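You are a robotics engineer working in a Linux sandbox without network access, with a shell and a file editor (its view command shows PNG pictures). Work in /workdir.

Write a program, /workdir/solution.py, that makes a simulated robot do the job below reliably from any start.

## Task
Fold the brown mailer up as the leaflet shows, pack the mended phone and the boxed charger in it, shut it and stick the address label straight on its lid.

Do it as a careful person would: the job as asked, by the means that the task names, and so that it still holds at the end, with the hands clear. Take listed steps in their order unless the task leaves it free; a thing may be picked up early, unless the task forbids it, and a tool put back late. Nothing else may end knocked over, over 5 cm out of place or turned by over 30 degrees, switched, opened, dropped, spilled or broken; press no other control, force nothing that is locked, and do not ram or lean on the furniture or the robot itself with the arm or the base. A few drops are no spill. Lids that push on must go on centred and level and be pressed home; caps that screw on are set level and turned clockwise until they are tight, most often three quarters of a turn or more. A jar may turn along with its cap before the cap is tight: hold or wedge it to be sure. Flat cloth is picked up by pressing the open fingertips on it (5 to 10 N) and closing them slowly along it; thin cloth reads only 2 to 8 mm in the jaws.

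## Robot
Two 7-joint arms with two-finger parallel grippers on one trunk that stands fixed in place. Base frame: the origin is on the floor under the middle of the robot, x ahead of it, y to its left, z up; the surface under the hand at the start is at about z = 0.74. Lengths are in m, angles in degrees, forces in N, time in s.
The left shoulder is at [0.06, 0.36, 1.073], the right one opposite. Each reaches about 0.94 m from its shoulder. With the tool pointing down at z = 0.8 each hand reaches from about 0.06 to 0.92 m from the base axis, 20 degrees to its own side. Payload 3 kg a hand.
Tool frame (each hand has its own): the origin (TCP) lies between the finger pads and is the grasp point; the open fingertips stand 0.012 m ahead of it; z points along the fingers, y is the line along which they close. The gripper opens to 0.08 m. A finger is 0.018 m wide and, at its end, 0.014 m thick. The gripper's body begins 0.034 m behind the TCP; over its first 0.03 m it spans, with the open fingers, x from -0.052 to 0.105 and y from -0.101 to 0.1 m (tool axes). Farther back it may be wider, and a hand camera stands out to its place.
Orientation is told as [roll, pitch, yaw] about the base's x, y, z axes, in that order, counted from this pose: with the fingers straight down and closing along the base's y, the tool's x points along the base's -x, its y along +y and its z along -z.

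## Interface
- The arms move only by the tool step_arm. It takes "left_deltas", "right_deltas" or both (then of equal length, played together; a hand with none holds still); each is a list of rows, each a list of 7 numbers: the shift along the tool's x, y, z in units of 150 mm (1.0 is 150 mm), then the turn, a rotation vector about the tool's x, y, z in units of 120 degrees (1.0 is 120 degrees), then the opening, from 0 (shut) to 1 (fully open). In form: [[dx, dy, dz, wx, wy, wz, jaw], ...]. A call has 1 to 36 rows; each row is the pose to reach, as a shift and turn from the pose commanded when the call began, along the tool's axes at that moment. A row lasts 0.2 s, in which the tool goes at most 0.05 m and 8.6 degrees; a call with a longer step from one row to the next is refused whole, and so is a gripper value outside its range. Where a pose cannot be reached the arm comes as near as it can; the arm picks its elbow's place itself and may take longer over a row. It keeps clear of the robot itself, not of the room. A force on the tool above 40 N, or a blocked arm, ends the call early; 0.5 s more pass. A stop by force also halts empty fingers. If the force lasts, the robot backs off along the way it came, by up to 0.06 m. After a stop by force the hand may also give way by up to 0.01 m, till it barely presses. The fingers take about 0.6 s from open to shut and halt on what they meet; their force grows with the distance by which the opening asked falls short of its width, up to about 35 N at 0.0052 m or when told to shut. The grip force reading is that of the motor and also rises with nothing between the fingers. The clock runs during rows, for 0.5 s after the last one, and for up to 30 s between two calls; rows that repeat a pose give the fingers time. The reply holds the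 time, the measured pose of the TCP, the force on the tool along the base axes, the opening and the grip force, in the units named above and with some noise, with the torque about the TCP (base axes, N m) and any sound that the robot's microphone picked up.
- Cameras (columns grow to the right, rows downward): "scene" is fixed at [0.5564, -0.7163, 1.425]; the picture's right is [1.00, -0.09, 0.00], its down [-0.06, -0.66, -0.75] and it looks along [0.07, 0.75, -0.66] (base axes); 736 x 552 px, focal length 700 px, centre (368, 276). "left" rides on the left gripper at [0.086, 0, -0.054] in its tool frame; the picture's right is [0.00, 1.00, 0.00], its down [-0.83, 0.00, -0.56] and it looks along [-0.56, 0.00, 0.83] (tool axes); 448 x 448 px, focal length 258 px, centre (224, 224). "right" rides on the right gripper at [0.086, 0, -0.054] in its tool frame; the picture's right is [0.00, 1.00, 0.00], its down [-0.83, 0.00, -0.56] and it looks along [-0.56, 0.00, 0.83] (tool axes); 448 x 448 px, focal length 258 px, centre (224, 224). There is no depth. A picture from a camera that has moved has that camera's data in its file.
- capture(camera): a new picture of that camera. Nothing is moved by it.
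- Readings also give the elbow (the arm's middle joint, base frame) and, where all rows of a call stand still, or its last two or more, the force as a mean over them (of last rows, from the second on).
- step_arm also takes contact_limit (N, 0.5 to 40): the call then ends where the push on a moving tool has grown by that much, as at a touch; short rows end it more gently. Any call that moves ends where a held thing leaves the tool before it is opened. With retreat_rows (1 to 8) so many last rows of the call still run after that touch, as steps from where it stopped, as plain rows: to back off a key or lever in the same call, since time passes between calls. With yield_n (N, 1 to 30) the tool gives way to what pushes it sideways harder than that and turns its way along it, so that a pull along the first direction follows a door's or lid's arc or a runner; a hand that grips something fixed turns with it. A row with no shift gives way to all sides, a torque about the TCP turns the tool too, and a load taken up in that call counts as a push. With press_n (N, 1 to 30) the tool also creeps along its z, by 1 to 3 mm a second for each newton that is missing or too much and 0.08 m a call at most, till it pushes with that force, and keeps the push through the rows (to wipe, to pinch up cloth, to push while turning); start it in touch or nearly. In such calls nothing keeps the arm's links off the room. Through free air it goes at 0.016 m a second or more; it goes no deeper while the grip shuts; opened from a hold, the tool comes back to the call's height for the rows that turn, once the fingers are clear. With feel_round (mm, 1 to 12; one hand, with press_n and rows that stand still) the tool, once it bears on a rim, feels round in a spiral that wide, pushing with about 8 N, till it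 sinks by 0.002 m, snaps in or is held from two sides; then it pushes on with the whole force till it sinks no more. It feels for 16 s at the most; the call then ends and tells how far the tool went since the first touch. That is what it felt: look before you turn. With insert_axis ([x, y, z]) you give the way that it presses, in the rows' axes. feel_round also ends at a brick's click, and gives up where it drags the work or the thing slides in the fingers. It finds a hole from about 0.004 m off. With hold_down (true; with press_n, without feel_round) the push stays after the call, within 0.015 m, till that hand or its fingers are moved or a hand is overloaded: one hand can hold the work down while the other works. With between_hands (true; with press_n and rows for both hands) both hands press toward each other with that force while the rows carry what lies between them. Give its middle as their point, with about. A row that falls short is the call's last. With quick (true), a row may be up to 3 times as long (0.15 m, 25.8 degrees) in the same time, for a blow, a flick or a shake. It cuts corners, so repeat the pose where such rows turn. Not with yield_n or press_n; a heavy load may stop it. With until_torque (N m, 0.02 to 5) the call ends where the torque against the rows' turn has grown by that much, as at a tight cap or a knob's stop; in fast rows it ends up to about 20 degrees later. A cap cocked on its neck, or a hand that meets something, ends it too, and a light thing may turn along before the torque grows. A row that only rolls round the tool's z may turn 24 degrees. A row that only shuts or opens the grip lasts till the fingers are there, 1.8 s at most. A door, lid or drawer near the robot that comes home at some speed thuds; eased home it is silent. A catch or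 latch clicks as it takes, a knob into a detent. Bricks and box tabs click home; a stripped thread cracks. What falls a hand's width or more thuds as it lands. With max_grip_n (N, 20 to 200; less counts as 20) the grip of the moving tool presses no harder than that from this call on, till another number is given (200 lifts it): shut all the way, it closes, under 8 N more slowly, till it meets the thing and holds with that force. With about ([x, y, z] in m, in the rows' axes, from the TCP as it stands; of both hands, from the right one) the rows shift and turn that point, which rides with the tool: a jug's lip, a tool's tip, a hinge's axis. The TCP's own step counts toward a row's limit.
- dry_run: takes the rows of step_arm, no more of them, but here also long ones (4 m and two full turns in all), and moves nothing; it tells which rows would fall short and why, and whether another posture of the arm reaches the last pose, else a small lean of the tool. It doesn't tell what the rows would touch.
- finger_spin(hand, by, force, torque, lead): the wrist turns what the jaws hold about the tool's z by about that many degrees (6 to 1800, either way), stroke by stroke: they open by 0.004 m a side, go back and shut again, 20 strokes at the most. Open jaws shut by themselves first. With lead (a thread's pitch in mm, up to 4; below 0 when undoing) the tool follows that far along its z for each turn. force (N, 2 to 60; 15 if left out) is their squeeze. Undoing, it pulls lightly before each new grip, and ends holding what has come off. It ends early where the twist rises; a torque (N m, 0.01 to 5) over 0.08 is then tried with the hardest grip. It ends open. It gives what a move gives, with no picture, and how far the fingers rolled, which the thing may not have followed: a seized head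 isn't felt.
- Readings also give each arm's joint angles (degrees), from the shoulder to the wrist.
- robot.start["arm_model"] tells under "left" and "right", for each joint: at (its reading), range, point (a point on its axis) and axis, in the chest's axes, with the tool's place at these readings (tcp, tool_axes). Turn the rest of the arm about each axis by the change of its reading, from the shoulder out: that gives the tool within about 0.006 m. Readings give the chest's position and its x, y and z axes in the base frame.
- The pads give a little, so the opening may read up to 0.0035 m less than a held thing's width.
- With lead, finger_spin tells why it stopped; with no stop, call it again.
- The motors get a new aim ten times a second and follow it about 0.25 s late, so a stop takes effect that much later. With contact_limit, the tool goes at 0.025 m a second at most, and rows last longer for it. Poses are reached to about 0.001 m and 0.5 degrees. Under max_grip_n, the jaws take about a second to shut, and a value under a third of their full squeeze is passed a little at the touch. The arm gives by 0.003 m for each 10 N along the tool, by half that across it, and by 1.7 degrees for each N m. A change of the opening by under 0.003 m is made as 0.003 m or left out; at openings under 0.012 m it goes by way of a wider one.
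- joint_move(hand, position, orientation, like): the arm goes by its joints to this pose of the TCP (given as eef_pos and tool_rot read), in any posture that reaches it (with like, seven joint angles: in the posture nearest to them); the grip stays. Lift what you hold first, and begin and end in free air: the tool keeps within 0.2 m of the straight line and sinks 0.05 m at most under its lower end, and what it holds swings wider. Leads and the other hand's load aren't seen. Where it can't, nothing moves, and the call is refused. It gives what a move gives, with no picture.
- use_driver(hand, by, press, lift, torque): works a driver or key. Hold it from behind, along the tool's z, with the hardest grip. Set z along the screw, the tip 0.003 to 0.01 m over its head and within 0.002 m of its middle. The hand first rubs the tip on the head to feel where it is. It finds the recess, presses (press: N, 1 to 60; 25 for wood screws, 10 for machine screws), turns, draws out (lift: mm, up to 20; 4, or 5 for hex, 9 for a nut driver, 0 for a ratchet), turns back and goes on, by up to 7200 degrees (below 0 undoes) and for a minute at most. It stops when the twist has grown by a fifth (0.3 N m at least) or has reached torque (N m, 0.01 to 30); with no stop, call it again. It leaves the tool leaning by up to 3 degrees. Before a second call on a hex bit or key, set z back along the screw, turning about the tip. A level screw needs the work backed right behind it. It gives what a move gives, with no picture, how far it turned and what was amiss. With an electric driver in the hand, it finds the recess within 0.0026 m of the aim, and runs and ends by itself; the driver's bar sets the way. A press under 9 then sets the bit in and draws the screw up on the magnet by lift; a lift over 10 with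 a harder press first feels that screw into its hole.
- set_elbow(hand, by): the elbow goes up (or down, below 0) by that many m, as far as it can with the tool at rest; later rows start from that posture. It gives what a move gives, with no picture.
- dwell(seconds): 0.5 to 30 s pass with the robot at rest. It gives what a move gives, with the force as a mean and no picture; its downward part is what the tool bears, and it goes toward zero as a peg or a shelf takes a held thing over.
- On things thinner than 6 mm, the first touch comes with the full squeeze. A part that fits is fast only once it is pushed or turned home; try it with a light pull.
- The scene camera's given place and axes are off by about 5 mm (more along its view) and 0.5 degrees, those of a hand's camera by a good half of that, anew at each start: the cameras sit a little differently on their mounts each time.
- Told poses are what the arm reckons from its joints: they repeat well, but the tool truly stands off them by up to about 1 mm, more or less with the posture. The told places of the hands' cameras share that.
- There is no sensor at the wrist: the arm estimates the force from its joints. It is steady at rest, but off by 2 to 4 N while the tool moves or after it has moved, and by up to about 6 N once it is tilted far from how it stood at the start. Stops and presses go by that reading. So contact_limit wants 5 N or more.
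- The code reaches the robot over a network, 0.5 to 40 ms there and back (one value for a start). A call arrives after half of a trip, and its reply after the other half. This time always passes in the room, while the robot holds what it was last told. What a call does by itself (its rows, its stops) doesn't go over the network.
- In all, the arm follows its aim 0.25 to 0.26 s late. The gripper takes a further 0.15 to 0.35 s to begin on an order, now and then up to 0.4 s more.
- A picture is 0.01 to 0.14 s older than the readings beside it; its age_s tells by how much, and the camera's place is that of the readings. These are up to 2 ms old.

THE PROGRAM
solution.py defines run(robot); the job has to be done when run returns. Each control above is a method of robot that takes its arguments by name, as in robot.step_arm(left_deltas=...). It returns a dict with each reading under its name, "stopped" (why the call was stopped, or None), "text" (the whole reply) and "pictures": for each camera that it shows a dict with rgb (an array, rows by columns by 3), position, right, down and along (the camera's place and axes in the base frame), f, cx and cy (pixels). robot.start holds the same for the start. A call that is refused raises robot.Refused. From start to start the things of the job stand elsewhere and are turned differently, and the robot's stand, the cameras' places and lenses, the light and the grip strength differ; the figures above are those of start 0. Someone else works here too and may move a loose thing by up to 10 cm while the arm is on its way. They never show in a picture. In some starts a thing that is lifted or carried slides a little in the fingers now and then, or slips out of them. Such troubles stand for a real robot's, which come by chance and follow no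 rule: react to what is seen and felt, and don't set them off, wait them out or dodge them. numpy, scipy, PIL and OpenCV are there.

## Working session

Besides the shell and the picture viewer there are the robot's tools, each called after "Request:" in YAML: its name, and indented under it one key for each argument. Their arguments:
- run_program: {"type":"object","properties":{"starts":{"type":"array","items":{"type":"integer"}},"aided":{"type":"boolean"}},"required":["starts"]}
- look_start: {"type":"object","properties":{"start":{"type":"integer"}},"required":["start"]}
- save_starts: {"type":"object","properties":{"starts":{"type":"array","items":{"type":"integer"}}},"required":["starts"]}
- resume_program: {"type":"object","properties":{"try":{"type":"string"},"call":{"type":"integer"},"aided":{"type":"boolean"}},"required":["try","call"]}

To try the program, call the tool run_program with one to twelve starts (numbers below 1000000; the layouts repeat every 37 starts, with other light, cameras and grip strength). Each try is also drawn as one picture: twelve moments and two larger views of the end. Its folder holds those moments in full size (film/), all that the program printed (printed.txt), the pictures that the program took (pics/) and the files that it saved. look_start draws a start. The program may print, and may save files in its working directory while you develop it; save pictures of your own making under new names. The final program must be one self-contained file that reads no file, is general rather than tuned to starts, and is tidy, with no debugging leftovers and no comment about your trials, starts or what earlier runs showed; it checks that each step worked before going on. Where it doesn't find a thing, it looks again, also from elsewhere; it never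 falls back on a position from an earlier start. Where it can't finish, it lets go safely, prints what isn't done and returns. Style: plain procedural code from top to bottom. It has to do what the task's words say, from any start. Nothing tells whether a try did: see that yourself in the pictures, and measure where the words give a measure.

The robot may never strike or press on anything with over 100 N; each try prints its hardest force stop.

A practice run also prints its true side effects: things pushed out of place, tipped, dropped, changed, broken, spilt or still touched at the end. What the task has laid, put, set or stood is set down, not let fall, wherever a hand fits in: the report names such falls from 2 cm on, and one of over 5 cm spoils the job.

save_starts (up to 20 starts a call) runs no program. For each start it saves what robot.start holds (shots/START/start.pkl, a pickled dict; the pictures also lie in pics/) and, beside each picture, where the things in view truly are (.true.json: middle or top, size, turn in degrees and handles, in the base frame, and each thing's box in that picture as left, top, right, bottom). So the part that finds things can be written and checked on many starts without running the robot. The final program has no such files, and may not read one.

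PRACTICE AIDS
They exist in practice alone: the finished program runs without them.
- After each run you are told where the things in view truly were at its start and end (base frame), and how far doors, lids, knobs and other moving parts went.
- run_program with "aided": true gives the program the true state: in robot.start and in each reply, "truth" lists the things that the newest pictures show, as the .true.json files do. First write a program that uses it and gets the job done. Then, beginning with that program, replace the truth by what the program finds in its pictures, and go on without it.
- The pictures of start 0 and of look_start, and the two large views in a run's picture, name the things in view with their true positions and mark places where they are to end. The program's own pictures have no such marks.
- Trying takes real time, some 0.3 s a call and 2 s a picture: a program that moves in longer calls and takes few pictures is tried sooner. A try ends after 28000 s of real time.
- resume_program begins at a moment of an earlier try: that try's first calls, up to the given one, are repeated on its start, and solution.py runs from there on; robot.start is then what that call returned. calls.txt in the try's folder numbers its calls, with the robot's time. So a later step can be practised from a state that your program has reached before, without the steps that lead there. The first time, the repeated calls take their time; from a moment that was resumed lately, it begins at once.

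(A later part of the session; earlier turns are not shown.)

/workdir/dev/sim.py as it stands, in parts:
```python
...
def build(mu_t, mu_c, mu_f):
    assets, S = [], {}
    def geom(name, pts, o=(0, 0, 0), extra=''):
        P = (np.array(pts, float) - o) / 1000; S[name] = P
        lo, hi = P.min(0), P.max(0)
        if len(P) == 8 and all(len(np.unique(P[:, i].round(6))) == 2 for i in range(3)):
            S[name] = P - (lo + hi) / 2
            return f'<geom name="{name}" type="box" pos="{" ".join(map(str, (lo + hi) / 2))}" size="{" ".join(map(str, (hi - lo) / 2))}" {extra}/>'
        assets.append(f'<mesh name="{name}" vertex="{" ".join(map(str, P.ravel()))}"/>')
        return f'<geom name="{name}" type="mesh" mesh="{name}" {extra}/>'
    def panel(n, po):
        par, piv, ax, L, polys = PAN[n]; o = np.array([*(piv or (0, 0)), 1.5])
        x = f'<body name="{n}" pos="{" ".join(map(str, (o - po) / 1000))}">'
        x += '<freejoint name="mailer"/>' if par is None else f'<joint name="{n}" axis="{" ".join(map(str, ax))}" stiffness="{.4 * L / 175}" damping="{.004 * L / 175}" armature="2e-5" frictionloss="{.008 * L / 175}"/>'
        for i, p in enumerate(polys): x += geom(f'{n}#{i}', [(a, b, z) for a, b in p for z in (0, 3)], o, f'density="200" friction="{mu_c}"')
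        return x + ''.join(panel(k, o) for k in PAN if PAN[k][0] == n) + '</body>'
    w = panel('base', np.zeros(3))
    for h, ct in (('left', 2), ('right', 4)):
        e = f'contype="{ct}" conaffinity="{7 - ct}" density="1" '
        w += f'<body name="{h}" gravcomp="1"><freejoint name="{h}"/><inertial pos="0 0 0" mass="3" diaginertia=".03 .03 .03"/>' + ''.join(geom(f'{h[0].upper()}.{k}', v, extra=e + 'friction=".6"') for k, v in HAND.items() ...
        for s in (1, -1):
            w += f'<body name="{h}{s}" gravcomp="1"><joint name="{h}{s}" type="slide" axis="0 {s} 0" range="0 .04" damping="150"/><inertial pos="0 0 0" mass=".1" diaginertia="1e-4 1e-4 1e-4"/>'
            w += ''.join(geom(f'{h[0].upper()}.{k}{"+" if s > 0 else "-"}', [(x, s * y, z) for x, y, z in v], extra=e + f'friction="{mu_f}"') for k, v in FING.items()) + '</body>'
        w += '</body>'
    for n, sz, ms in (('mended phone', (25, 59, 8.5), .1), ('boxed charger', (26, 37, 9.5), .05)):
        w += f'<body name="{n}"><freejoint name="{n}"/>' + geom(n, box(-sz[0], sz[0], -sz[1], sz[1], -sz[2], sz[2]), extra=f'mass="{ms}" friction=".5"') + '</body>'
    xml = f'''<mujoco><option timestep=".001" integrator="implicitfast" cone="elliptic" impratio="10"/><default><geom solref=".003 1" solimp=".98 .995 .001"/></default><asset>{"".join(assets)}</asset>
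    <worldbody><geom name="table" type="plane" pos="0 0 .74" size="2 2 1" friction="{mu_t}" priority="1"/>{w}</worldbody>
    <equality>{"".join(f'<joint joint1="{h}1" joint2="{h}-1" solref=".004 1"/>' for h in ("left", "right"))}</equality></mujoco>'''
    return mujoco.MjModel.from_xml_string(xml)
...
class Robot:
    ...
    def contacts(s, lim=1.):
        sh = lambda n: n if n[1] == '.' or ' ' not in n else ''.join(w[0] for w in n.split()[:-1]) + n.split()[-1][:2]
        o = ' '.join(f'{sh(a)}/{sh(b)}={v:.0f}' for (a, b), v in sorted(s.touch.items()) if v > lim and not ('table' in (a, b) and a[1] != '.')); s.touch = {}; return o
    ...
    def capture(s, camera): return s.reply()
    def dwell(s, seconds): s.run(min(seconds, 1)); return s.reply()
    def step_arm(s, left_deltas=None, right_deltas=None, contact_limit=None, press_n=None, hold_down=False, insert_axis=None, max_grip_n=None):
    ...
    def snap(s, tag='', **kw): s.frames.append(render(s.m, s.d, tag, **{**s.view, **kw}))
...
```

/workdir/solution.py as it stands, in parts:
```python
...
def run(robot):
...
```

View /workdir/view/a.png

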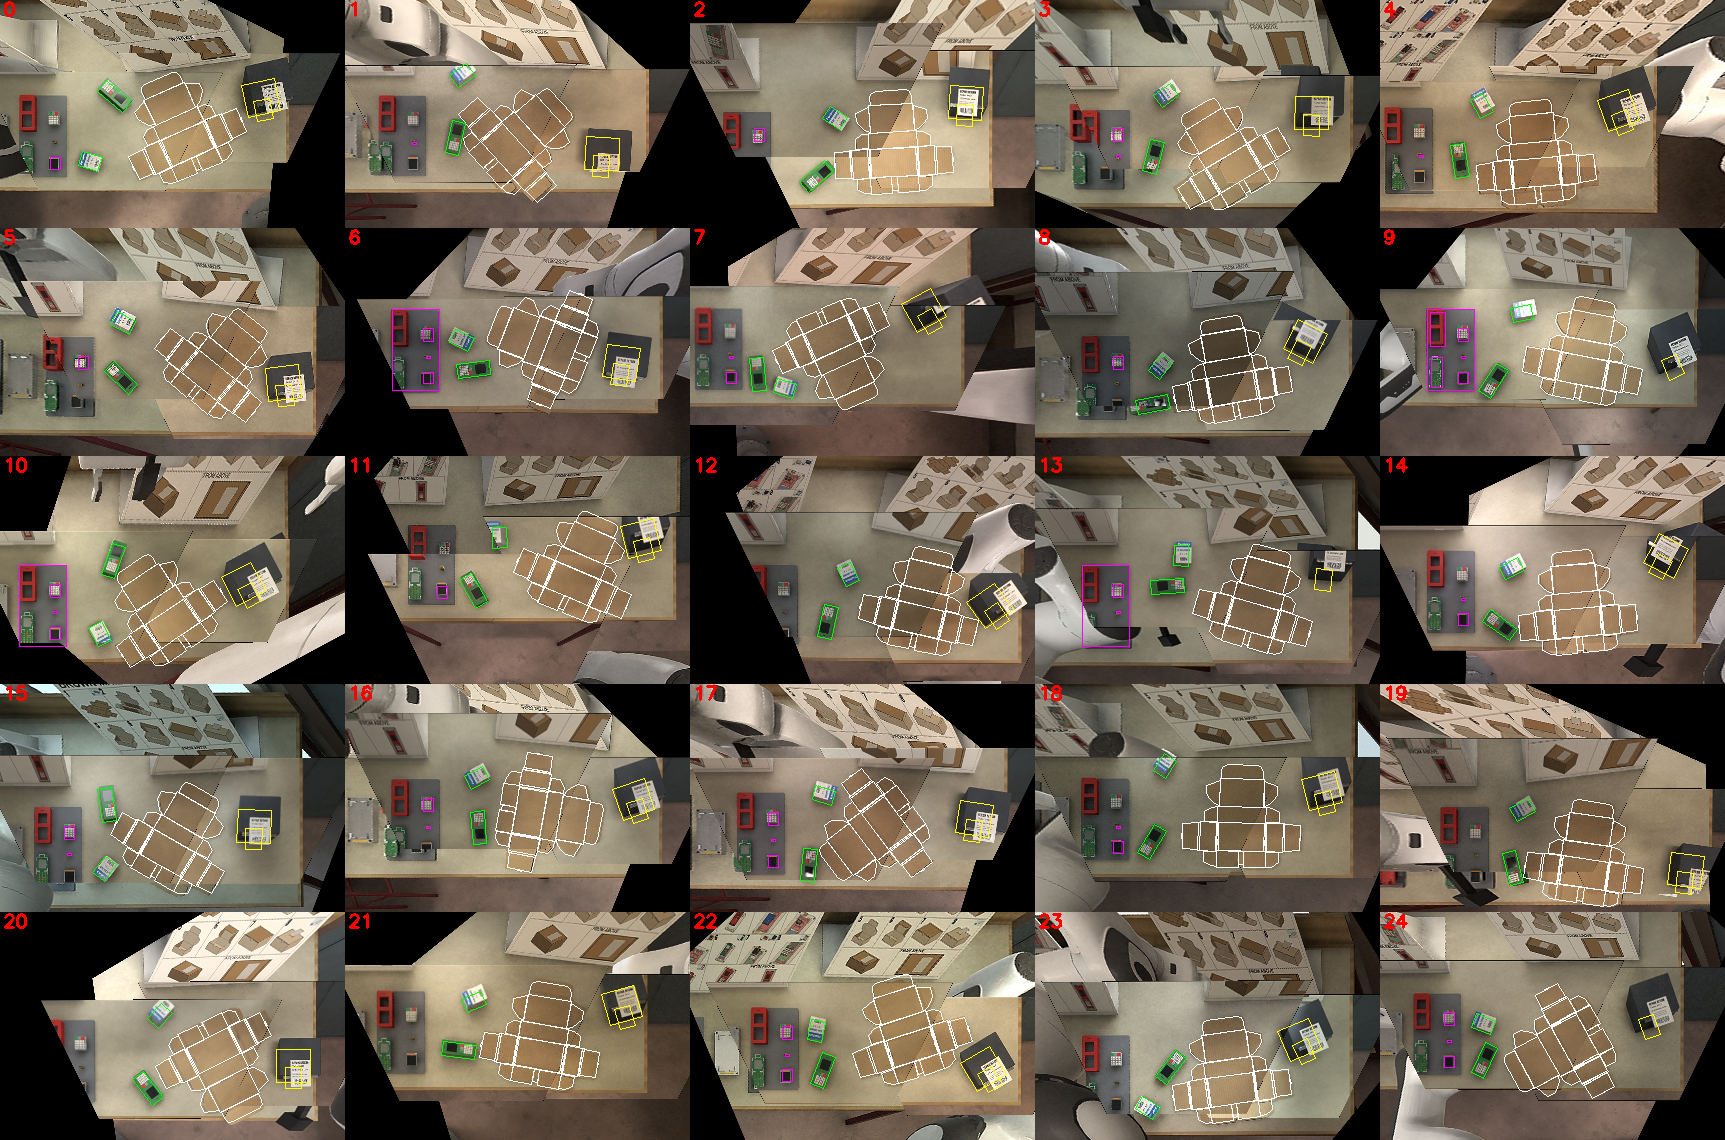

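```bash
cd /workdir; cat > dev/core.py <<'EOF'
import numpy as np
import cv2
from scipy.spatial.transform import Rotation

LEFT, RIGHT = -1, 1
NAME = {LEFT: 'left', RIGHT: 'right'}
DOWN = np.diag([-1., 1., -1.])

robot = None
reading = {}
aim = {}
frame = {}


class Trouble(Exception):
    """A step did not work."""


def vec(*values):
    return np.array(values, float)


def sin(degrees):
    return np.sin(np.radians(degrees))


def cos(degrees):
    return np.cos(np.radians(degrees))


def turn(axis, degrees):
    return Rotation.from_rotvec(np.asarray(axis, float) * np.radians(degrees)).as_matrix()


def spin(degrees):
    return turn((0, 0, 1), degrees)


def measured(hand):
    rotation = Rotation.from_euler('xyz', reading[NAME[hand] + '_tool_rot'], degrees=True).as_matrix() @ DOWN
    return np.array(reading[NAME[hand] + '_eef_pos']) * 1000, rotation


def gap(hand):
    return reading[NAME[hand] + '_finger_gap'] * 1000


def force(hand):
    return np.array(reading[NAME[hand] + '_wrist_force'])


def rows_along(hand, way, step, swing):
    """Poses from the present aim through the waypoints (place, rotation, opening; None keeps one)."""
    place, rotation, opening = aim[hand]
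    rows = []
    for point in way:
        to, to_rotation, opening = [old if new is None else new for old, new in zip((place, rotation, opening), point)]
        axis = Rotation.from_matrix(rotation.T @ to_rotation).as_rotvec()
        count = max(1, int(np.ceil(max(np.linalg.norm(to - place) / step, np.degrees(np.linalg.norm(axis)) / swing) - 1e-6)))
        for share in np.arange(1, count + 1) / count:
            rows.append((place + share * (to - place), rotation @ Rotation.from_rotvec(axis * share).as_matrix(), opening))
        place, rotation = to, to_rotation
    return rows


def move(ways, step=40., swing=8., **options):
    """Play waypoints for one or both hands. Tells why the move was stopped, or None."""
    paths = {hand: rows_along(hand, way, step, swing) for hand, way in ways.items()}
    length = max(map(len, paths.values()))
    for first in range(0, length, 36):
        deltas, last = {}, {}
        for hand, path in paths.items():
            place, rotation, _ = aim[hand]
            rows = (path + path[-1:] * length)[first:min(first + 36, length)]
            last[hand] = rows[-1]
            deltas[NAME[hand] + '_deltas'] = [
                [*map(float, rotation.T @ (to - place) / 150),
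                 *map(float, Rotation.from_matrix(rotation.T @ to_rotation).as_rotvec(degrees=True) / 120),
                 float(np.clip(opening / 80, 0, 1))] for to, to_rotation, opening in rows]
        reading.update(robot.step_arm(**deltas, **options))
        stopped = reading['stopped']
        for hand, pose in last.items():
            short = np.linalg.norm(measured(hand)[0] - pose[0]) > 12
            aim[hand] = (*measured(hand), pose[2]) if stopped or short or 'press_n' in options else pose
            if short and not stopped and 'press_n' not in options:
                stopped = f'the {NAME[hand]} arm fell short'
        if stopped:
            if 'as much as was asked' not in stopped: print('   STOP', stopped[:150])
            return stopped


def go(hand, *way, **options):
    return move({hand: way}, **options)


def world(point):
    return frame['origin'] + frame['axes'] @ np.asarray(point, float)


def local(point):
    return (point - frame['origin']) @ frame['axes']


def at(side, point, camera, lean=(0, 0), finger=(0, 0), opening=0, back=0):
    """Hand pose that puts a point of the fingertips at a point of the mailer's frame.

    All is told for the right side and mirrored for the left. camera: bearing of the hand's camera;
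    lean: how far the wrist leans from upright, and its bearing; finger: the tip's point (tool x, y).
    """
    mirror = np.diag([side, 1., 1.])
    rotation = turn((-sin(lean[1]), cos(lean[1]), 0), lean[0]) @ spin(camera - 180) @ DOWN
    place = vec(*point) - rotation @ vec(*finger, 12 + back)
    return world(mirror @ place), frame['axes'] @ mirror @ rotation @ np.diag([1., side, 1.]), opening


def raised(pose, by):
    return pose[0] + vec(0, 0, by), pose[1], pose[2]


def jaws(hand, opening, **options):
    return go(hand, (None, None, opening), (None, None, None), **options)


def touch_down(hand, depth, limit=6):
    """Lower the hand slowly till it meets something. Tells how far it went, or None."""
    start = aim[hand][0][2]
    stopped = go(hand, raised(aim[hand], -depth), step=1., contact_limit=limit)
    return start - aim[hand][0][2] if stopped else None


def hold_down(hand, newtons=20):
    axis = aim[hand][1].T @ vec(0, 0, -1)
    return go(hand, *[(None, None, None)] * 5, press_n=newtons, hold_down=True, insert_axis=list(map(float, axis)))


def travel(hand, pose, height=130):
    """Rise, cross over at a safe height above the table, and sink to the pose."""
    level = max(frame['origin'][2] + height, pose[0][2])
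    here = aim[hand]
    return go(hand, raised(here, max(0, level - here[0][2])), raised(pose, level - pose[0][2]), pose)


def start(the_robot):
    global robot
    robot = the_robot
    reading.update(robot.start)
    if 'left_eef_pos' not in reading or 'capture' in reading.get('text', '')[:40]:
        reading.update(robot.dwell(seconds=.5))
    for hand in NAME:
        aim[hand] = (*measured(hand), min(80, gap(hand)))
EOF
cat > dev/dbg.py <<'EOF'
np.set_printoptions(precision=1, suppress=True, linewidth=200)
TRUTH = {}
def truth(cams=('right', 'left', 'scene'), need=None):
    TRUTH.clear()
    for c in cams:
        for t in robot.capture(camera=c).get('truth') or []: TRUTH[t['name']] = t
        if need and all(n in TRUTH for n in need): break
    return TRUTH
def true_frame():
    t = truth(need=['brown mailer']).get('brown mailer')
    if t is None: print('   (mailer unseen)'); return
    frame.update(origin=vec(t['centre'][0] * 1000, t['centre'][1] * 1000, 740), axes=spin(t['yaw']))
def short(n): return ''.join(w[0] for w in n.split()[2:-1]) + n.split()[-1][:2]
def state(tag='', only=None, cams=('right', 'left', 'scene')):
    T = truth(cams); m = T.get('brown mailer'); s = ''
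    if m:
        d = local(vec(*m['centre']) * 1000); s = f"d=({d[0]:.0f},{d[1]:.0f},{d[2]:.0f}) dyaw={(m['yaw'] - np.degrees(np.arctan2(frame['axes'][1, 0], frame['axes'][0, 0])) + 180) % 360 - 180:.0f} tilt={m['tilt']}"
    A = ' '.join(f"{short(n)}={t['now']:.0f}" for n, t in sorted(T.items()) if 'moves' in t and 'mailer' in n and (abs(t['now']) > 2.5 if only is None else any(short(n).startswith(o) for o in only.split())))
    F = ' '.join(f"{NAME[h][0].upper()}{(force(h) @ frame['axes']).round().astype(int)}" for h in NAME if np.abs(force(h)).max() > 2.5)
    print(f'{tag}: {A} | {s} | {F}', ('| ' + robot.contacts()) if hasattr(robot, 'sim') else '')
    if hasattr(robot, 'sim'): robot.snap(tag)
EOF
cat > dev/fold.py <<'EOF'
def pin(hand, point, opening=80, lean=15, newtons=22, camera=0, toward=0):
    """Press the fingertips on a point of the mailer and keep them there."""
    travel(hand, raised(at(hand, point, camera, (lean, toward), (9, 0), opening), 6))
    touch_down(hand, 14, 8)
    hold_down(hand, newtons)


def pin_side(hand):
    pin(hand, (128, 0, 3), opening=66)


def stand_clear(hand, point=(210, -60, 170)):
    travel(hand, at(hand, point, -90, opening=aim[hand][2]), height=150)


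def fold_front_wall():
    def pusher(angle, radius=58, drop=0):
        point = (30, -51.5 - radius * cos(angle) - 1.5 * sin(angle), 1.5 + radius * sin(angle) - 1.5 * cos(angle) - drop)
        return at(RIGHT, point, 0, finger=(0, -13))
    stand_clear(RIGHT)
    pin(LEFT, (52, 55, 3), lean=22, newtons=25)
    travel(RIGHT, pusher(0, 68, 7))
    go(RIGHT, pusher(0, 54.5, 7), step=4)
    state('in')
    go(RIGHT, *[pusher(a, 54.5 + a / 40, 7) for a in range(5, 61, 5)])
    state('60')
    go(RIGHT, *[pusher(a, 57 + (60 - a) / 5, 9) for a in range(55, 19, -5)])
    state('rest')
    true_frame()
    pin(LEFT, (52, 112, 3), lean=22, newtons=25)
    go(RIGHT, pusher(22, 66, 10), *[pusher(a, 56, 10) for a in range(25, 91, 5)])
    state('90')
    go(RIGHT, *[pusher(a, 47) for a in range(95, 161, 5)])
    state('160')
    go(RIGHT, *[pusher(a, 47) for a in range(150, 59, -10)])
    state('rest')


def flip_back_ear(side):
    def pusher(x, z):
        return at(side, (x, 73, z), -90, finger=(0, 13))
    def on_arc(angle, radius, drop=0):
        return pusher(87.5 + radius * cos(angle), floor + radius * sin(angle) - drop)
    travel(side, pusher(143, 5))
    floor = 5 - touch_down(side, 10) + .6
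    go(side, pusher(143, floor), on_arc(0, 44.5), step=3)
    state('in')
    go(side, *[on_arc(a, 44.5) for a in range(6, 49, 6)])
    state('48')
    go(side, *[on_arc(a, 45 + (48 - a) / 5) for a in range(42, 5, -6)], pusher(143, 3))
    state('rest')
    go(side, pusher(143, 3), *[on_arc(a, 45, 10) for a in range(20, 91, 10)])
    state('90')
    go(side, *[pusher(87.5 + 37 * cos(a), 3 + 37 * sin(a)) for a in range(100, 151, 10)], pusher(42, 14), pusher(40, 6))
    state('170')
    go(side, pusher(50, 30), pusher(75, 60), pusher(100, 70))
    state('rest')


def fold_front_ear(side):
    def finger_at(x, y, opening=80):
        return at(side, (x, y, 24), 0, finger=(0, -opening / 2 - 6.5), opening=opening)
    def around(angle, radius=35):
        return finger_at(87.5 + radius * cos(angle), -56 + radius * sin(angle))
    travel(side, around(-65))
    go(side, *[around(a) for a in range(-55, 46, 10)])
    state('45')
    go(side, *[around(a) for a in range(55, 116, 10)])
    state('115')
    go(side, *[finger_at(73, -24, o) for o in (70, 60, 50, 40, 30, 30)])
    state('closed')
    go(side, *[finger_at(x, -52.5 + o, o) for x, o in ((68, 26), (63, 21), (59, 16), (57, 12), (56, 8), (56, 6), (56, 6))])
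    state('squeezed')
    go(side, *[finger_at(56, -56 + o, o) for o in (14, 24, 36, 50, 60, 60)])
    go(side, raised(aim[side], 60))
    state('rest')
EOF
cat > dev/play.py <<'EOF'
import sys,time; sys.path.insert(0,'/workdir/dev')
import sim
for f in ('core','dbg','fold'): exec(compile(open(f'/workdir/dev/{f}.py').read(),f,'exec'))
def begin(st=None,**kw):
    r=sim.Robot(st,**kw); start(r); true_frame(); return r
exec(sys.argv[1])
EOF
python3 dev/play.py "
r=begin(); r.view.update(az=-30,el=20)
fold_front_wall(); r.save('front'); r.sheet()"
```

```text
in:  | d=(-0,0,1) dyaw=0 tilt=0 | L[ 0  0 25] R[  0 -12  23] | L.pad+/bwa=12 L.pad-/base=13 R.pad+/table=20 R.pad-/fwa=7 R.pad-/table=27
60: fwa=54 | d=(0,1,1) dyaw=0 tilt=0 | L[-1  5 25] R[  2 -14  13] | L.pad+/bwa=13 L.pad-/base=15 R.pad+/table=7 R.pad-/fwa=19 R.pad-/table=16
rest: fwa=22 | d=(0,1,1) dyaw=0 tilt=0 | L[-1  4 25] | L.pad+/bwa=12 L.pad-/base=14 R.pad-/fwa=14
90: fwa=87 | d=(0,0,1) dyaw=0 tilt=0 | L[ 0  1 25] R[ 0 -6  6] | L.pad+/lid=14 L.pad-/bwa=14 R.pad-/fwa=23
160: fwa=152 lfea=-79 rfea=-79 | d=(0,0,1) dyaw=0 tilt=0 | L[ 0  1 25] R[ 0 -5 20] | L.pad+/lid=12 L.pad-/bwa=13 R.pad-/fwa=28 base/lfea=162 base/rfea=162 lfea/lowa=11 rfea/rowa=11
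rest: fwa=80 lfea=-37 rfea=-37 | d=(0,0,2) dyaw=0 tilt=1 | L[ 0  0 25] | L.pad+/lid=12 L.pad-/bwa=13 R.pad-/fwa=20 base/lfea=91 base/rfea=91
```

```bash
cd /workdir; sed -i 's|<geom name="table" type="plane" pos="0 0 .74" size="2 2 1"|<geom name="table" type="box" pos=".925 0 .69" size=".5 1 .05"|' dev/sim.py
python3 dev/play.py "
r=begin(); r.view.update(az=-30,el=20)
fold_front_wall(); r.save('front'); r.frames=[]
for s in (RIGHT,LEFT):
    stand_clear(s); pin_side(-s); true_frame(); r.view.update(az=-90+40*s,el=30); flip_back_ear(s); true_frame(); fold_front_ear(s); r.save('ears%d'%s)
r.sheet(most=12)"
```

```text
in:  | d=(0,0,1) dyaw=0 tilt=0 | L[ 0  1 25] R[ 2 -9  0] | L.pad+/bwa=13 L.pad-/base=14 R.pad-/fwa=10
60: fwa=58 | d=(0,0,1) dyaw=0 tilt=0 | L[ 0  1 25] R[ 1 -5  1] | L.pad+/bwa=12 L.pad-/base=13 R.pad-/fwa=9
rest: fwa=25 | d=(0,0,1) dyaw=0 tilt=0 | L[ 0  1 25] | L.pad+/bwa=12 L.pad-/base=13 R.pad-/fwa=6
90: fwa=87 | d=(0,0,2) dyaw=0 tilt=0 | L[ 0  0 25] R[ 0 -6  4] | L.pad+/lid=13 L.pad-/bwa=13 R.pad-/fwa=7
160: fwa=152 lfea=-79 rfea=-79 | d=(0,0,1) dyaw=0 tilt=0 | L[ 0  1 25] R[ 0 -6 19] | L.pad+/lid=12 L.pad-/bwa=13 R.pad-/fwa=29 base/lfea=161 base/rfea=161 lfea/lowa=11 rfea/rowa=11
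rest: fwa=80 lfea=-37 rfea=-37 | d=(0,0,2) dyaw=0 tilt=1 | L[ 0  1 25] | L.pad+/lid=12 L.pad-/bwa=13 R.pad-/fwa=20 base/lfea=90 base/rfea=90
in: fwa=82 lfea=-37 rfea=-37 | d=(-0,0,2) dyaw=0 tilt=0 | L[ 0  0 22] R[8 1 0] | L.pad+/lowa=11 L.pad+/lid=12 L.pad-/bwa=13 L.pad-/lowa=11 R.pad+/rbea=8 R.pad+/table=3 R.pad-/table=3
48: fwa=82 lfea=-37 rbea=47 rfea=-37 | d=(-0,0,1) dyaw=0 tilt=0 | L[-1  0 22] R[8 1 6] | L.pad+/lowa=11 L.pad-/lowa=11 R.pad+/rbea=12
rest: fwa=82 lfea=-37 rbea=18 rfea=-37 | d=(-0,0,2) dyaw=0 tilt=0 | L[-1  0 22] | L.pad+/lowa=11 L.pad-/lowa=11 R.pad+/rbea=10
90: fwa=82 lfea=-37 rbea=89 rfea=-37 | d=(-0,0,1) dyaw=0 tilt=0 | L[-1  0 22] | L.pad+/lowa=11 L.pad-/lowa=11 R.pad+/rbea=9
170: fwa=82 lfea=-37 rbea=175 rfea=-37 | d=(-0,0,1) dyaw=0 tilt=0 | L[-1  0 22] R[4 0 3] | L.pad+/lowa=11 L.pad-/lowa=11 R.pad+/rbea=5
rest: fwa=82 lfea=-37 rbea=92 rfea=-37 | d=(-0,0,2) dyaw=0 tilt=0 | L[-1  0 22] | L.pad+/lowa=11 L.pad-/lowa=11 R.pad+/rbea=4
45: fwa=100 lfea=-37 rbea=92 rfea=37 rowa=-7 rwto=5 | d=(-2,5,4) dyaw=2 tilt=2 | L[-7  4 21] R[16 -8 10] | L.pad+/lowa=11 L.pad-/lowa=11 R.pad-/rfea=16 R.slant-/rfea=11 rfea/rowa=13
115: fwa=82 lfea=-37 rbea=92 rfea=145 | d=(-7,7,2) dyaw=3 tilt=0 | L[-12   1  20] R[9 2 1] | L.pad+/lowa=12 L.pad-/lowa=12 R.pad-/rfea=28 R.slant-/rfea=15 base/rfea=9 rfea/rowa=21
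closed: fwa=82 lfea=-36 rbea=92 rfea=137 | d=(-6,4,1) dyaw=1 tilt=0 | L[-4 -2 21] R[6 1 1] | L.pad+/lowa=13 L.pad-/lowa=11 R.pad-/rfea=6
squeezed: fwa=82 lfea=-37 rbea=92 rfea=179 | d=(-6,1,2) dyaw=0 tilt=0 | L[-4 -4 21] R[ 2  5 -1] | L.pad+/lowa=11 L.pad-/lowa=11 R.pad-/rfea=7
rest: fwa=82 lfea=-37 rbea=92 rfea=95 | d=(-6,1,1) dyaw=0 tilt=0 | L[-3 -2 22] | L.pad+/lowa=11 L.pad-/lowa=10 R.pad-/rfea=5
in: fwa=80 lfea=-37 rbea=92 rfea=95 | d=(0,0,2) dyaw=0 tilt=0 | L[-8  1  0] R[ 0  0 22] | L.pad+/table=6 L.pad-/lbea=8 R.pad+/rowa=11 R.pad-/rowa=11
48: fwa=82 lbea=48 lfea=-37 rbea=92 rfea=95 | d=(0,0,1) dyaw=-0 tilt=0 | L[-5  1  4] R[ 1  0 22] | L.pad-/lbea=9 R.pad+/rowa=11 R.pad-/rowa=11
rest: fwa=80 lbea=19 lfea=-37 rbea=92 rfea=95 | d=(0,0,2) dyaw=-0 tilt=0 | R[ 1  0 22] | L.pad-/lbea=5 R.pad+/rowa=11 R.pad-/rowa=11
90: fwa=82 lbea=89 lfea=-37 rbea=92 rfea=95 | d=(0,0,1) dyaw=-0 tilt=0 | R[ 1  0 22] | L.pad-/lbea=5 R.pad+/rowa=11 R.pad-/rowa=11
170: fwa=82 lbea=175 lfea=-37 rbea=92 rfea=95 | d=(0,0,1) dyaw=-0 tilt=0 | L[-4  0  3] R[ 1  0 22] | L.pad-/lbea=4 R.pad+/rowa=11 R.pad-/rowa=11
rest: fwa=80 lbea=92 lfea=-37 rbea=92 rfea=95 | d=(0,0,2) dyaw=-0 tilt=0 | R[ 1  0 22] | L.pad-/lbea=4 R.pad+/rowa=11 R.pad-/rowa=11
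45: fwa=91 lbea=92 lfea=63 rbea=92 rfea=95 | d=(-0,0,2) dyaw=-0 tilt=0 | R[ 0  0 22] | L.slant+/lfea=8 R.pad+/rowa=11 R.pad-/rowa=11 base/rfea=2
115: fwa=81 lbea=92 lfea=138 rbea=92 rfea=95 | d=(0,1,2) dyaw=-0 tilt=0 | L[-6  0  1] R[ 2  1 22] | L.pad+/lfea=5 L.slant+/lfea=3 R.pad+/rowa=11 R.pad-/rowa=11 base/rfea=2
closed: fwa=80 lbea=92 lfea=136 rbea=92 rfea=95 | d=(0,1,2) dyaw=-0 tilt=0 | L[-5  0  1] R[ 2  0 22] | L.pad+/lfea=5 R.pad+/rowa=11 R.pad-/rowa=11
squeezed: fwa=82 lbea=92 lfea=179 rbea=92 rfea=95 | d=(1,-0,3) dyaw=0 tilt=1 | L[-4  2  1] R[ 4  0 21] | L.pad+/lfea=7 L.pad-/fwa=4 R.pad+/rowa=11 R.pad-/rowa=11
rest: fwa=79 lbea=92 lfea=94 rbea=92 rfea=95 | d=(1,-0,2) dyaw=0 tilt=0 | R[ 2  0 22] | L.pad+/lfea=5 L.pad-/fwa=3 R.pad+/rowa=11 R.pad-/rowa=11
```

View /workdir/view/a.png

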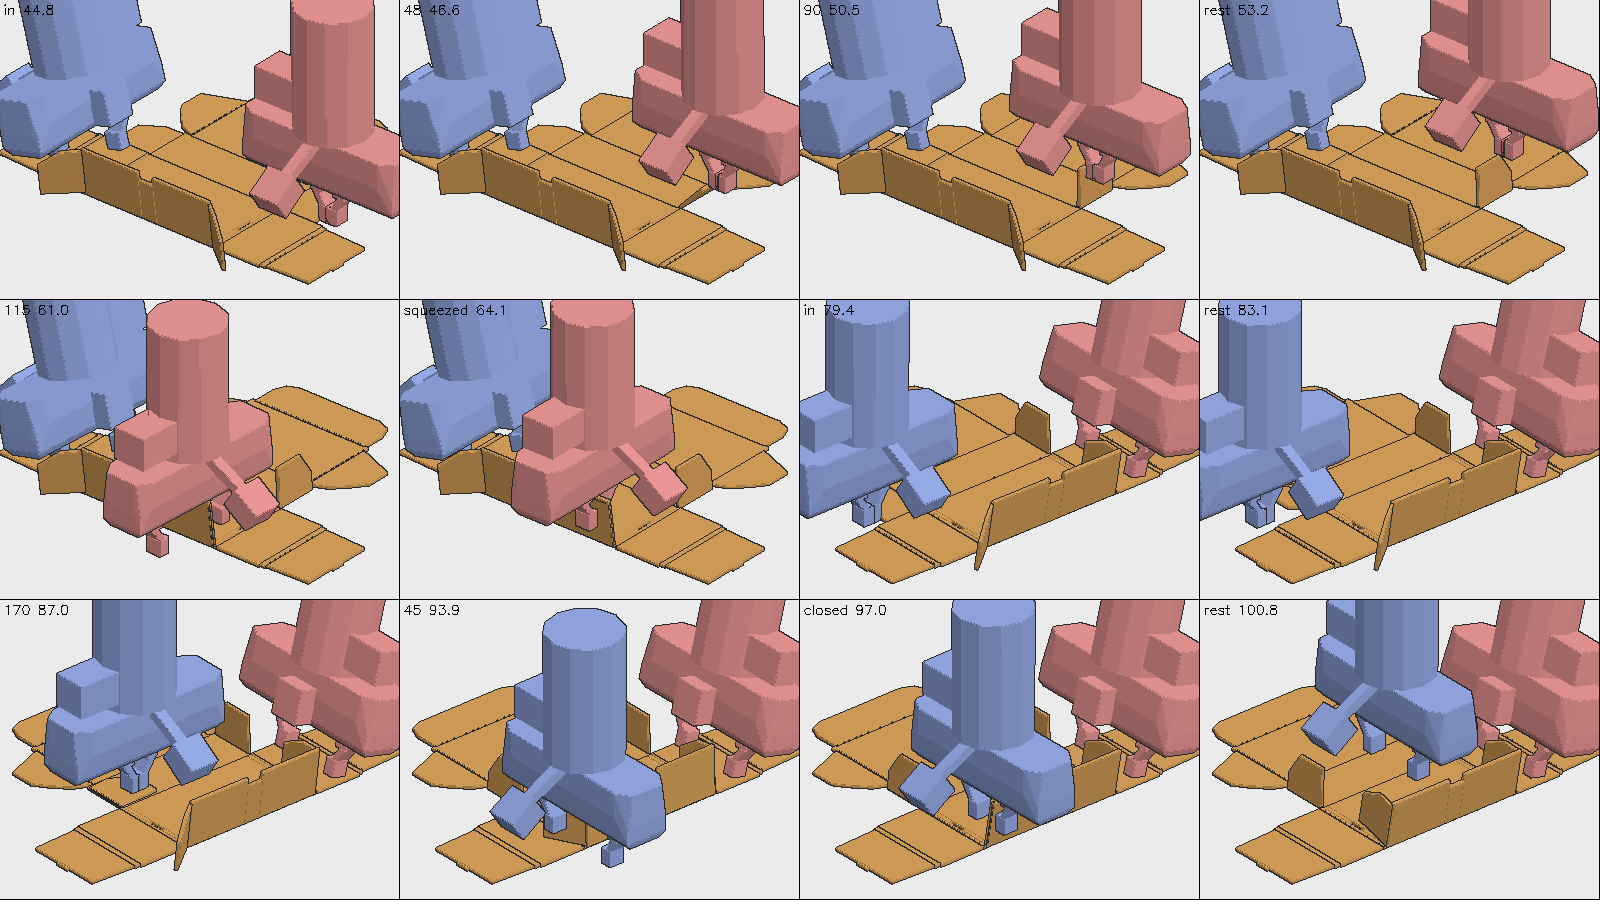

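```bash
cd /workdir; cat >> dev/fold.py <<'EOF'


def slide_mailer(hand, origin, axes):
    travel(hand, raised(at(hand, (0, 20, 3), -90, opening=80), 8))
    touch_down(hand, 16, 6)
    place, rotation, _ = aim[hand]
    change = axes @ frame['axes'].T
    go(hand, (origin + change @ (place - frame['origin']), change @ rotation, 80), step=15, swing=4, press_n=10)
    go(hand, raised(aim[hand], 60))
EOF
cat > mk.sh <<'EOF'
#!/bin/bash
# mk.sh 'body of run()' : builds a practice solution.py
cd /workdir; { cat dev/core.py dev/dbg.py dev/fold.py; echo; echo 'def run(the_robot):'; echo '    start(the_robot)'; echo "$1" | sed 's/^/    /'; } > solution.py; python3 -m py_compile solution.py
EOF
chmod +x mk.sh
python3 - <<'EOF'
import re
s=open('/workdir/dev/fold.py').read()
s=s.replace("""    def finger_at(x, y, opening=80):
        return at(side, (x, y, 24), 0""","""    def finger_at(x, y, opening=80, z=27):
        return at(side, (x, y, z), 0""").replace("-56 + radius * sin(angle))","-56 + radius * sin(angle), z=np.interp(angle, (-45, 20), (21, 27)))")
open('/workdir/dev/fold.py','w').write(s)
EOF
./mk.sh "true_frame(); stand_clear(LEFT)
slide_mailer(RIGHT, vec(450, -130, 740), spin(-90)); true_frame(); print(frame); 
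fold_front_wall()
for s in (RIGHT, LEFT):
    stand_clear(s); pin_side(-s); true_frame(); flip_back_ear(s); true_frame(); fold_front_ear(s)"
```

```text
(no output)
```

Request:
run_program:
  starts: [2]
  aided: true

```text
start 2: the program crashed; ended at 27 s after 17 calls; force stops 2, the hardest at 50 N; side effects: parcel is still touched; parcel back is still touched; picture: runs/019_start2/film.png
truly, at the start (base frame, m): brown mailer middle [0.515, -0.114, 0.741], turned -87.0 degrees; mended phone middle [0.464, 0.164, 0.748], turned -140.0 degrees; brown mailer inside top [0.519, -0.114, 0.743], turned -87.0 degrees; boxed charger middle [0.675, 0.098, 0.749], turned -34.0 degrees; address label middle [0.684, -0.37, 0.815], turned -94.0 degrees; brown mailer right inner wall middle [0.524, -0.298, 0.741], turned to -0.0 degrees (shut 90.0, open 0.0); brown mailer right wall top middle [0.522, -0.266, 0.741], turned to -0.0 degrees (shut 90.0, open 0.0); brown mailer right outer wall middle [0.521, -0.234, 0.741], turned to -0.0 degrees (shut 90.0, open 0.0); label feeder middle [0.729, -0.374, 0.777], turned -94.0 degrees; brown mailer right back ear middle [0.599, -0.22, 0.741], turned to 0.0 degrees (shut 90.0, open 0.0); keypad middle [0.615, 0.37, 0.756], turned -90.0 degrees; brown mailer right front ear middle [0.441, -0.228, 0.741], turned to -0.0 degrees (shut 90.0, open 0.0); brown mailer right lid wing middle [0.68, -0.207, 0.741], turned to 0.0 degrees (shut 90.0, open 0.0); brown mailer left lid wing middle [0.67, -0.006, 0.741], turned to 0.0 degrees (shut 90.0, open 0.0); brown mailer left inner wall middle [0.507, 0.07, 0.741], turned to -0.0 degrees (shut 90.0, open 0.0); brown mailer left back ear middle [0.589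, -0.001, 0.741], turned to 0.0 degrees (shut 90.0, open 0.0)
truly, at the end (base frame, m): brown mailer middle [0.487, -0.119, 0.741], turned -88.0 degrees; mended phone middle [0.464, 0.164, 0.748], turned -140.0 degrees; brown mailer inside top [0.491, -0.119, 0.743], turned -88.0 degrees; boxed charger middle [0.675, 0.098, 0.749], turned -34.0 degrees; address label middle [0.684, -0.37, 0.815], turned -94.0 degrees; brown mailer back wall middle [0.568, -0.116, 0.741], turned to -0.0 degrees (shut 90.0, open 0.0); brown mailer front wall middle [0.407, -0.122, 0.742], turned to 0.4 degrees (shut 90.0, open 0.0); brown mailer left back ear middle [0.562, -0.006, 0.742], turned to 0.1 degrees (shut 90.0, open 0.0); brown mailer left outer wall middle [0.482, 0.001, 0.742], turned to 0.0 degrees (shut 90.0, open 0.0); brown mailer right front ear middle [0.413, -0.232, 0.742], turned to 0.1 degrees (shut 90.0, open 0.0); brown mailer lid middle [0.647, -0.112, 0.742], turned to 0.0 degrees (shut 90.0, open 0.0); brown mailer left wall top middle [0.481, 0.033, 0.742], turned to 0.0 degrees (shut 90.0, open 0.0); brown mailer left lid wing middle [0.643, -0.012, 0.742], turned to 0.1 degrees (shut 90.0, open 0.0); brown mailer left inner wall middle [0.48, 0.065, 0.742], turned to 0.0 degrees (shut 90.0, open 0.0); brown mailer left front ear middle [0.404, -0.013, 0.742], turned to 0.2 degrees (shut 90.0, open 0.0); brown mailer right back ear middle [0.571, -0.225, 0.742], turned to 0.2 degrees (shut 90.0, open 0.0)
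truly, parts that move: brown mailer right inner wall turns from 90 (shut) to 0 (open) degrees: -0 at the start, -0 to -0 on the way, -0 at the end; brown mailer right wall top turns from 90 (shut) to 0 (open) degrees: -0 at the start, -0 to -0 on the way, -0 at the end; brown mailer right outer wall turns from 90 (shut) to 0 (open) degrees: -0 at the start, -0 to 0.2 on the way, 0.2 at the end; brown mailer right back ear turns from 90 (shut) to 0 (open) degrees: 0 at the start, 0 to 0.2 on the way, 0.2 at the end; brown mailer right front ear turns from 90 (shut) to 0 (open) degrees: -0 at the start, -0 to 0.1 on the way, 0.1 at the end; brown mailer right lid wing turns from 90 (shut) to 0 (open) degrees: 0 at the start, 0 to 0 on the way, 0 at the end; brown mailer left lid wing turns from 90 (shut) to 0 (open) degrees: 0 at the start, 0 to 0.1 on the way, 0.1 at the end; brown mailer left inner wall turns from 90 (shut) to 0 (open) degrees: -0 at the start, -0 to -0 on the way, 0 at the end
{'origin': array([ 486., -119.,  740.]), 'axes': array([[ 0.,  1.,  0.],
       [-1.,  0.,  0.],
       [ 0.,  0.,  1.]])}
   STOP stopped in row 17 (right hand): the force on the tool passed its limit at 50 N (the readings are from after the stop); the commanded pose is now the m
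   STOP stopped in row 5 (right hand): the force on the tool passed its limit at 43 N (the readings are from after the stop); the commanded pose is now the me
Traceback (most recent call last):
  File "solution.py", line 262, in run
    fold_front_wall()
    ~~~~~~~~~~~~~~~^^
  File "solution.py", line 195, in fold_front_wall
    state('in')
    ~~~~~^^^^^^
  File "solution.py", line 170, in state
    print(f'{tag}: {A} | {s} | {F}', ('| ' + robot.contacts()) if hasattr(robot, 'sim') else '')
                                             ~~~~~~~~~~~~~~^^
Refused: no such method
```

```bash
cd /workdir; sed -i "s/hasattr(robot, 'sim')/'sim' in vars(robot)/g" dev/dbg.py
./mk.sh "true_frame(); stand_clear(LEFT)
for kw, dx, dy, da, op in ((dict(press_n=10, step=15), -30, 0, 0, 80), (dict(press_n=10, step=3), 30, 0, 0, 80), (dict(press_n=20, step=15), -30, 0, 0, 80), (dict(press_n=5, step=15), 30, 0, 0, 80), (dict(step=15), -30, 0, 0, 80), (dict(step=15), 0, -30, 0, 80), (dict(step=15), 0, 0, 8, 80), (dict(step=15), 30, 0, 0, 0)):
    true_frame()
    travel(RIGHT, raised(at(RIGHT, (0, 20, 3), -90, opening=op), 8), 20); d = touch_down(RIGHT, 16, 6); p0 = measured(RIGHT)[0]; f0 = force(RIGHT)
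    if 'press_n' not in kw: go(RIGHT, raised(aim[RIGHT], -2))
    p, R, _ = aim[RIGHT]; st = go(RIGHT, (p + vec(dx, dy, 0), spin(da) @ R, None), swing=3, **kw)
    print(kw, d, f0, measured(RIGHT)[0] - p0, st); state('drag')
    go(RIGHT, raised(aim[RIGHT], 15))"
```

```text
(no output)
```

Request:
run_program:
  starts: [2]
  aided: true

```text
start 2: the program ran to its end; ended at 50 s after 70 calls; force stops 3, the hardest at 40 N; side effects: none; picture: runs/020_start2/film.png
truly, at the start (base frame, m): brown mailer middle [0.515, -0.114, 0.741], turned -87.0 degrees; mended phone middle [0.464, 0.164, 0.748], turned -140.0 degrees; brown mailer inside top [0.519, -0.114, 0.743], turned -87.0 degrees; boxed charger middle [0.675, 0.098, 0.749], turned -34.0 degrees; address label middle [0.684, -0.37, 0.815], turned -94.0 degrees; brown mailer right inner wall middle [0.524, -0.298, 0.741], turned to -0.0 degrees (shut 90.0, open 0.0); brown mailer right wall top middle [0.522, -0.266, 0.741], turned to -0.0 degrees (shut 90.0, open 0.0); brown mailer right outer wall middle [0.521, -0.234, 0.741], turned to -0.0 degrees (shut 90.0, open 0.0); label feeder middle [0.729, -0.374, 0.777], turned -94.0 degrees; brown mailer right back ear middle [0.599, -0.22, 0.741], turned to 0.0 degrees (shut 90.0, open 0.0); keypad middle [0.615, 0.37, 0.756], turned -90.0 degrees; brown mailer right front ear middle [0.441, -0.228, 0.741], turned to -0.0 degrees (shut 90.0, open 0.0); brown mailer right lid wing middle [0.68, -0.207, 0.741], turned to 0.0 degrees (shut 90.0, open 0.0); brown mailer left lid wing middle [0.67, -0.006, 0.741], turned to 0.0 degrees (shut 90.0, open 0.0); brown mailer left inner wall middle [0.507, 0.07, 0.741], turned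 to -0.0 degrees (shut 90.0, open 0.0); brown mailer left back ear middle [0.589, -0.001, 0.741], turned to 0.0 degrees (shut 90.0, open 0.0)
truly, at the end (base frame, m): brown mailer middle [0.495, -0.119, 0.741], turned -87.0 degrees; mended phone middle [0.464, 0.164, 0.748], turned -140.0 degrees; brown mailer inside top [0.499, -0.119, 0.743], turned -87.0 degrees; boxed charger middle [0.675, 0.098, 0.749], turned -34.0 degrees; brown mailer back wall middle [0.576, -0.114, 0.742], turned to 0.0 degrees (shut 90.0, open 0.0); brown mailer front wall middle [0.415, -0.124, 0.742], turned to 0.4 degrees (shut 90.0, open 0.0); brown mailer right outer wall middle [0.502, -0.239, 0.742], turned to 0.0 degrees (shut 90.0, open 0.0); brown mailer left outer wall middle [0.488, 0.001, 0.742], turned to 0.1 degrees (shut 90.0, open 0.0); brown mailer right back ear middle [0.58, -0.224, 0.742], turned to 0.2 degrees (shut 90.0, open 0.0); brown mailer left back ear middle [0.568, -0.005, 0.742], turned to 0.1 degrees (shut 90.0, open 0.0); brown mailer lid middle [0.654, -0.11, 0.742], turned to -0.0 degrees (shut 90.0, open 0.0); brown mailer right front ear middle [0.422, -0.233, 0.742], turned to 0.0 degrees (shut 90.0, open 0.0); brown mailer left front ear middle [0.41, -0.014, 0.742], turned to 0.2 degrees (shut 90.0, open 0.0); brown mailer left wall top middle [0.486, 0.033, 0.742], turned to -0.0 degrees (shut 90.0, open 0.0); brown mailer right lid wing middle [0.66, -0.21, 0.742], turned to 0.1 degrees (shut 90.0, open 0.0); brown mailer left lid wing middle [0.649, -0.009, 0.742], turned to 0.1 degrees (shut 90.0, open 0.0)
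truly, parts that move: brown mailer right inner wall turns from 90 (shut) to 0 (open) degrees: -0 at the start, -0 to -0 on the way, 0 at the end; brown mailer right wall top turns from 90 (shut) to 0 (open) degrees: -0 at the start, -0 to -0 on the way, -0 at the end; brown mailer right outer wall turns from 90 (shut) to 0 (open) degrees: -0 at the start, -0 to 0.1 on the way, 0 at the end; brown mailer right back ear turns from 90 (shut) to 0 (open) degrees: 0 at the start, 0 to 0.2 on the way, 0.2 at the end; brown mailer right front ear turns from 90 (shut) to 0 (open) degrees: -0 at the start, -0 to -0 on the way, 0 at the end; brown mailer right lid wing turns from 90 (shut) to 0 (open) degrees: 0 at the start, 0 to 0.1 on the way, 0.1 at the end; brown mailer left lid wing turns from 90 (shut) to 0 (open) degrees: 0 at the start, 0 to 0.1 on the way, 0.1 at the end; brown mailer left inner wall turns from 90 (shut) to 0 (open) degrees: -0 at the start, -0 to -0 on the way, -0 at the end
{'press_n': 10, 'step': 15} 7.399999999999977 [0.1 0.6 0.9] [-27.4   0.7   0. ] None
drag:  | d=(-2,-10,1) dyaw=-1 tilt=0 | R[0 5 9] 
   STOP stopped in row 6 (right hand): the force on the tool passed its limit at 40 N (the readings are from after the stop); the commanded pose is now the me
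{'press_n': 10, 'step': 3} 7.2999999999999545 [-0.5  0.8  0.4] [11.5 -0.1 -0.2] stopped in row 6 (right hand): the force on the tool passed its limit at 40 N (the readings are from after the stop); the commanded pose is now the measured one
drag:  | d=(0,7,1) dyaw=1 tilt=0 |  
{'press_n': 20, 'step': 15} 7.5 [-1.3  0.4  0.8] [-25.4   0.8  -0.2] None
drag:  | d=(-2,-12,1) dyaw=0 tilt=0 | R[ 0  6 14] 
   STOP stopped in row 2 (right hand): the force on the tool passed its limit at 40 N (the readings are from after the stop); the commanded pose is now the me
{'press_n': 5, 'step': 15} 7.199999999999932 [-2.2  0.7  0.8] [ 2.8  0.  -0.2] stopped in row 2 (right hand): the force on the tool passed its limit at 40 N (the readings are from after the stop); the commanded pose is now the measured one
drag:  | d=(-1,2,2) dyaw=0 tilt=0 |  
{'step': 15} 7.2999999999999545 [-0.3  0.   0.8] [-29.5  -0.2  -0.1] None
drag:  | d=(-0,-6,1) dyaw=-1 tilt=0 | R[0 2 3] 
{'step': 15} 7.2999999999999545 [-0.4  0.6  0.7] [  0.9 -28.8  -0.2] None
drag:  | d=(6,-0,1) dyaw=1 tilt=0 | R[-4 -1  4] 
{'step': 15} 7.399999999999977 [-0.4 -0.3  0.3] [ 0.4  0.  -0.1] None
drag:  | d=(0,0,1) dyaw=0 tilt=0 | R[-1  0  4] 
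   STOP stopped in row 2 (right hand): the force on the tool passed its limit at 40 N (the readings are from after the stop); the commanded pose is now the me
{'step': 15} 7.399999999999977 [-0.2  0.6  1.4] [ 3.6  1.1 -0.1] stopped in row 2 (right hand): the force on the tool passed its limit at 40 N (the readings are from after the stop); the commanded pose is now the measured one
drag:  | d=(0,1,1) dyaw=0 tilt=0 |
```

```bash
cd /workdir
python3 - <<'EOF'
s=open('/workdir/dev/fold.py').read()
s=s[:s.index('def slide_mailer')]+'''def slide_mailer(hand, side, origin, axes):
    travel(hand, at(side, (87.5, 76, 16), -90, opening=40))
    jaws(hand, 0)
    go(hand, raised(aim[hand], 2))
    place, rotation, _ = aim[hand]
    change = axes @ frame['axes'].T
    go(hand, (origin + change @ (place - frame['origin']), change @ rotation, 0), step=20, swing=6)
    go(hand, raised(aim[hand], -2))
    jaws(hand, 30)
    go(hand, raised(aim[hand], 60))
'''
open('/workdir/dev/fold.py','w').write(s)
EOF
./mk.sh "true_frame(); stand_clear(RIGHT); pin_side(LEFT); flip_back_ear(RIGHT); stand_clear(LEFT); true_frame()
slide_mailer(RIGHT, RIGHT, vec(450, -130, 740), spin(-90)); true_frame(); print(frame['origin'])
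fold_front_wall()
stand_clear(RIGHT); pin_side(LEFT); true_frame(); fold_front_ear(RIGHT)
stand_clear(LEFT); pin_side(RIGHT); true_frame(); flip_back_ear(LEFT); true_frame(); fold_front_ear(LEFT)"
```

```text
(no output)
```

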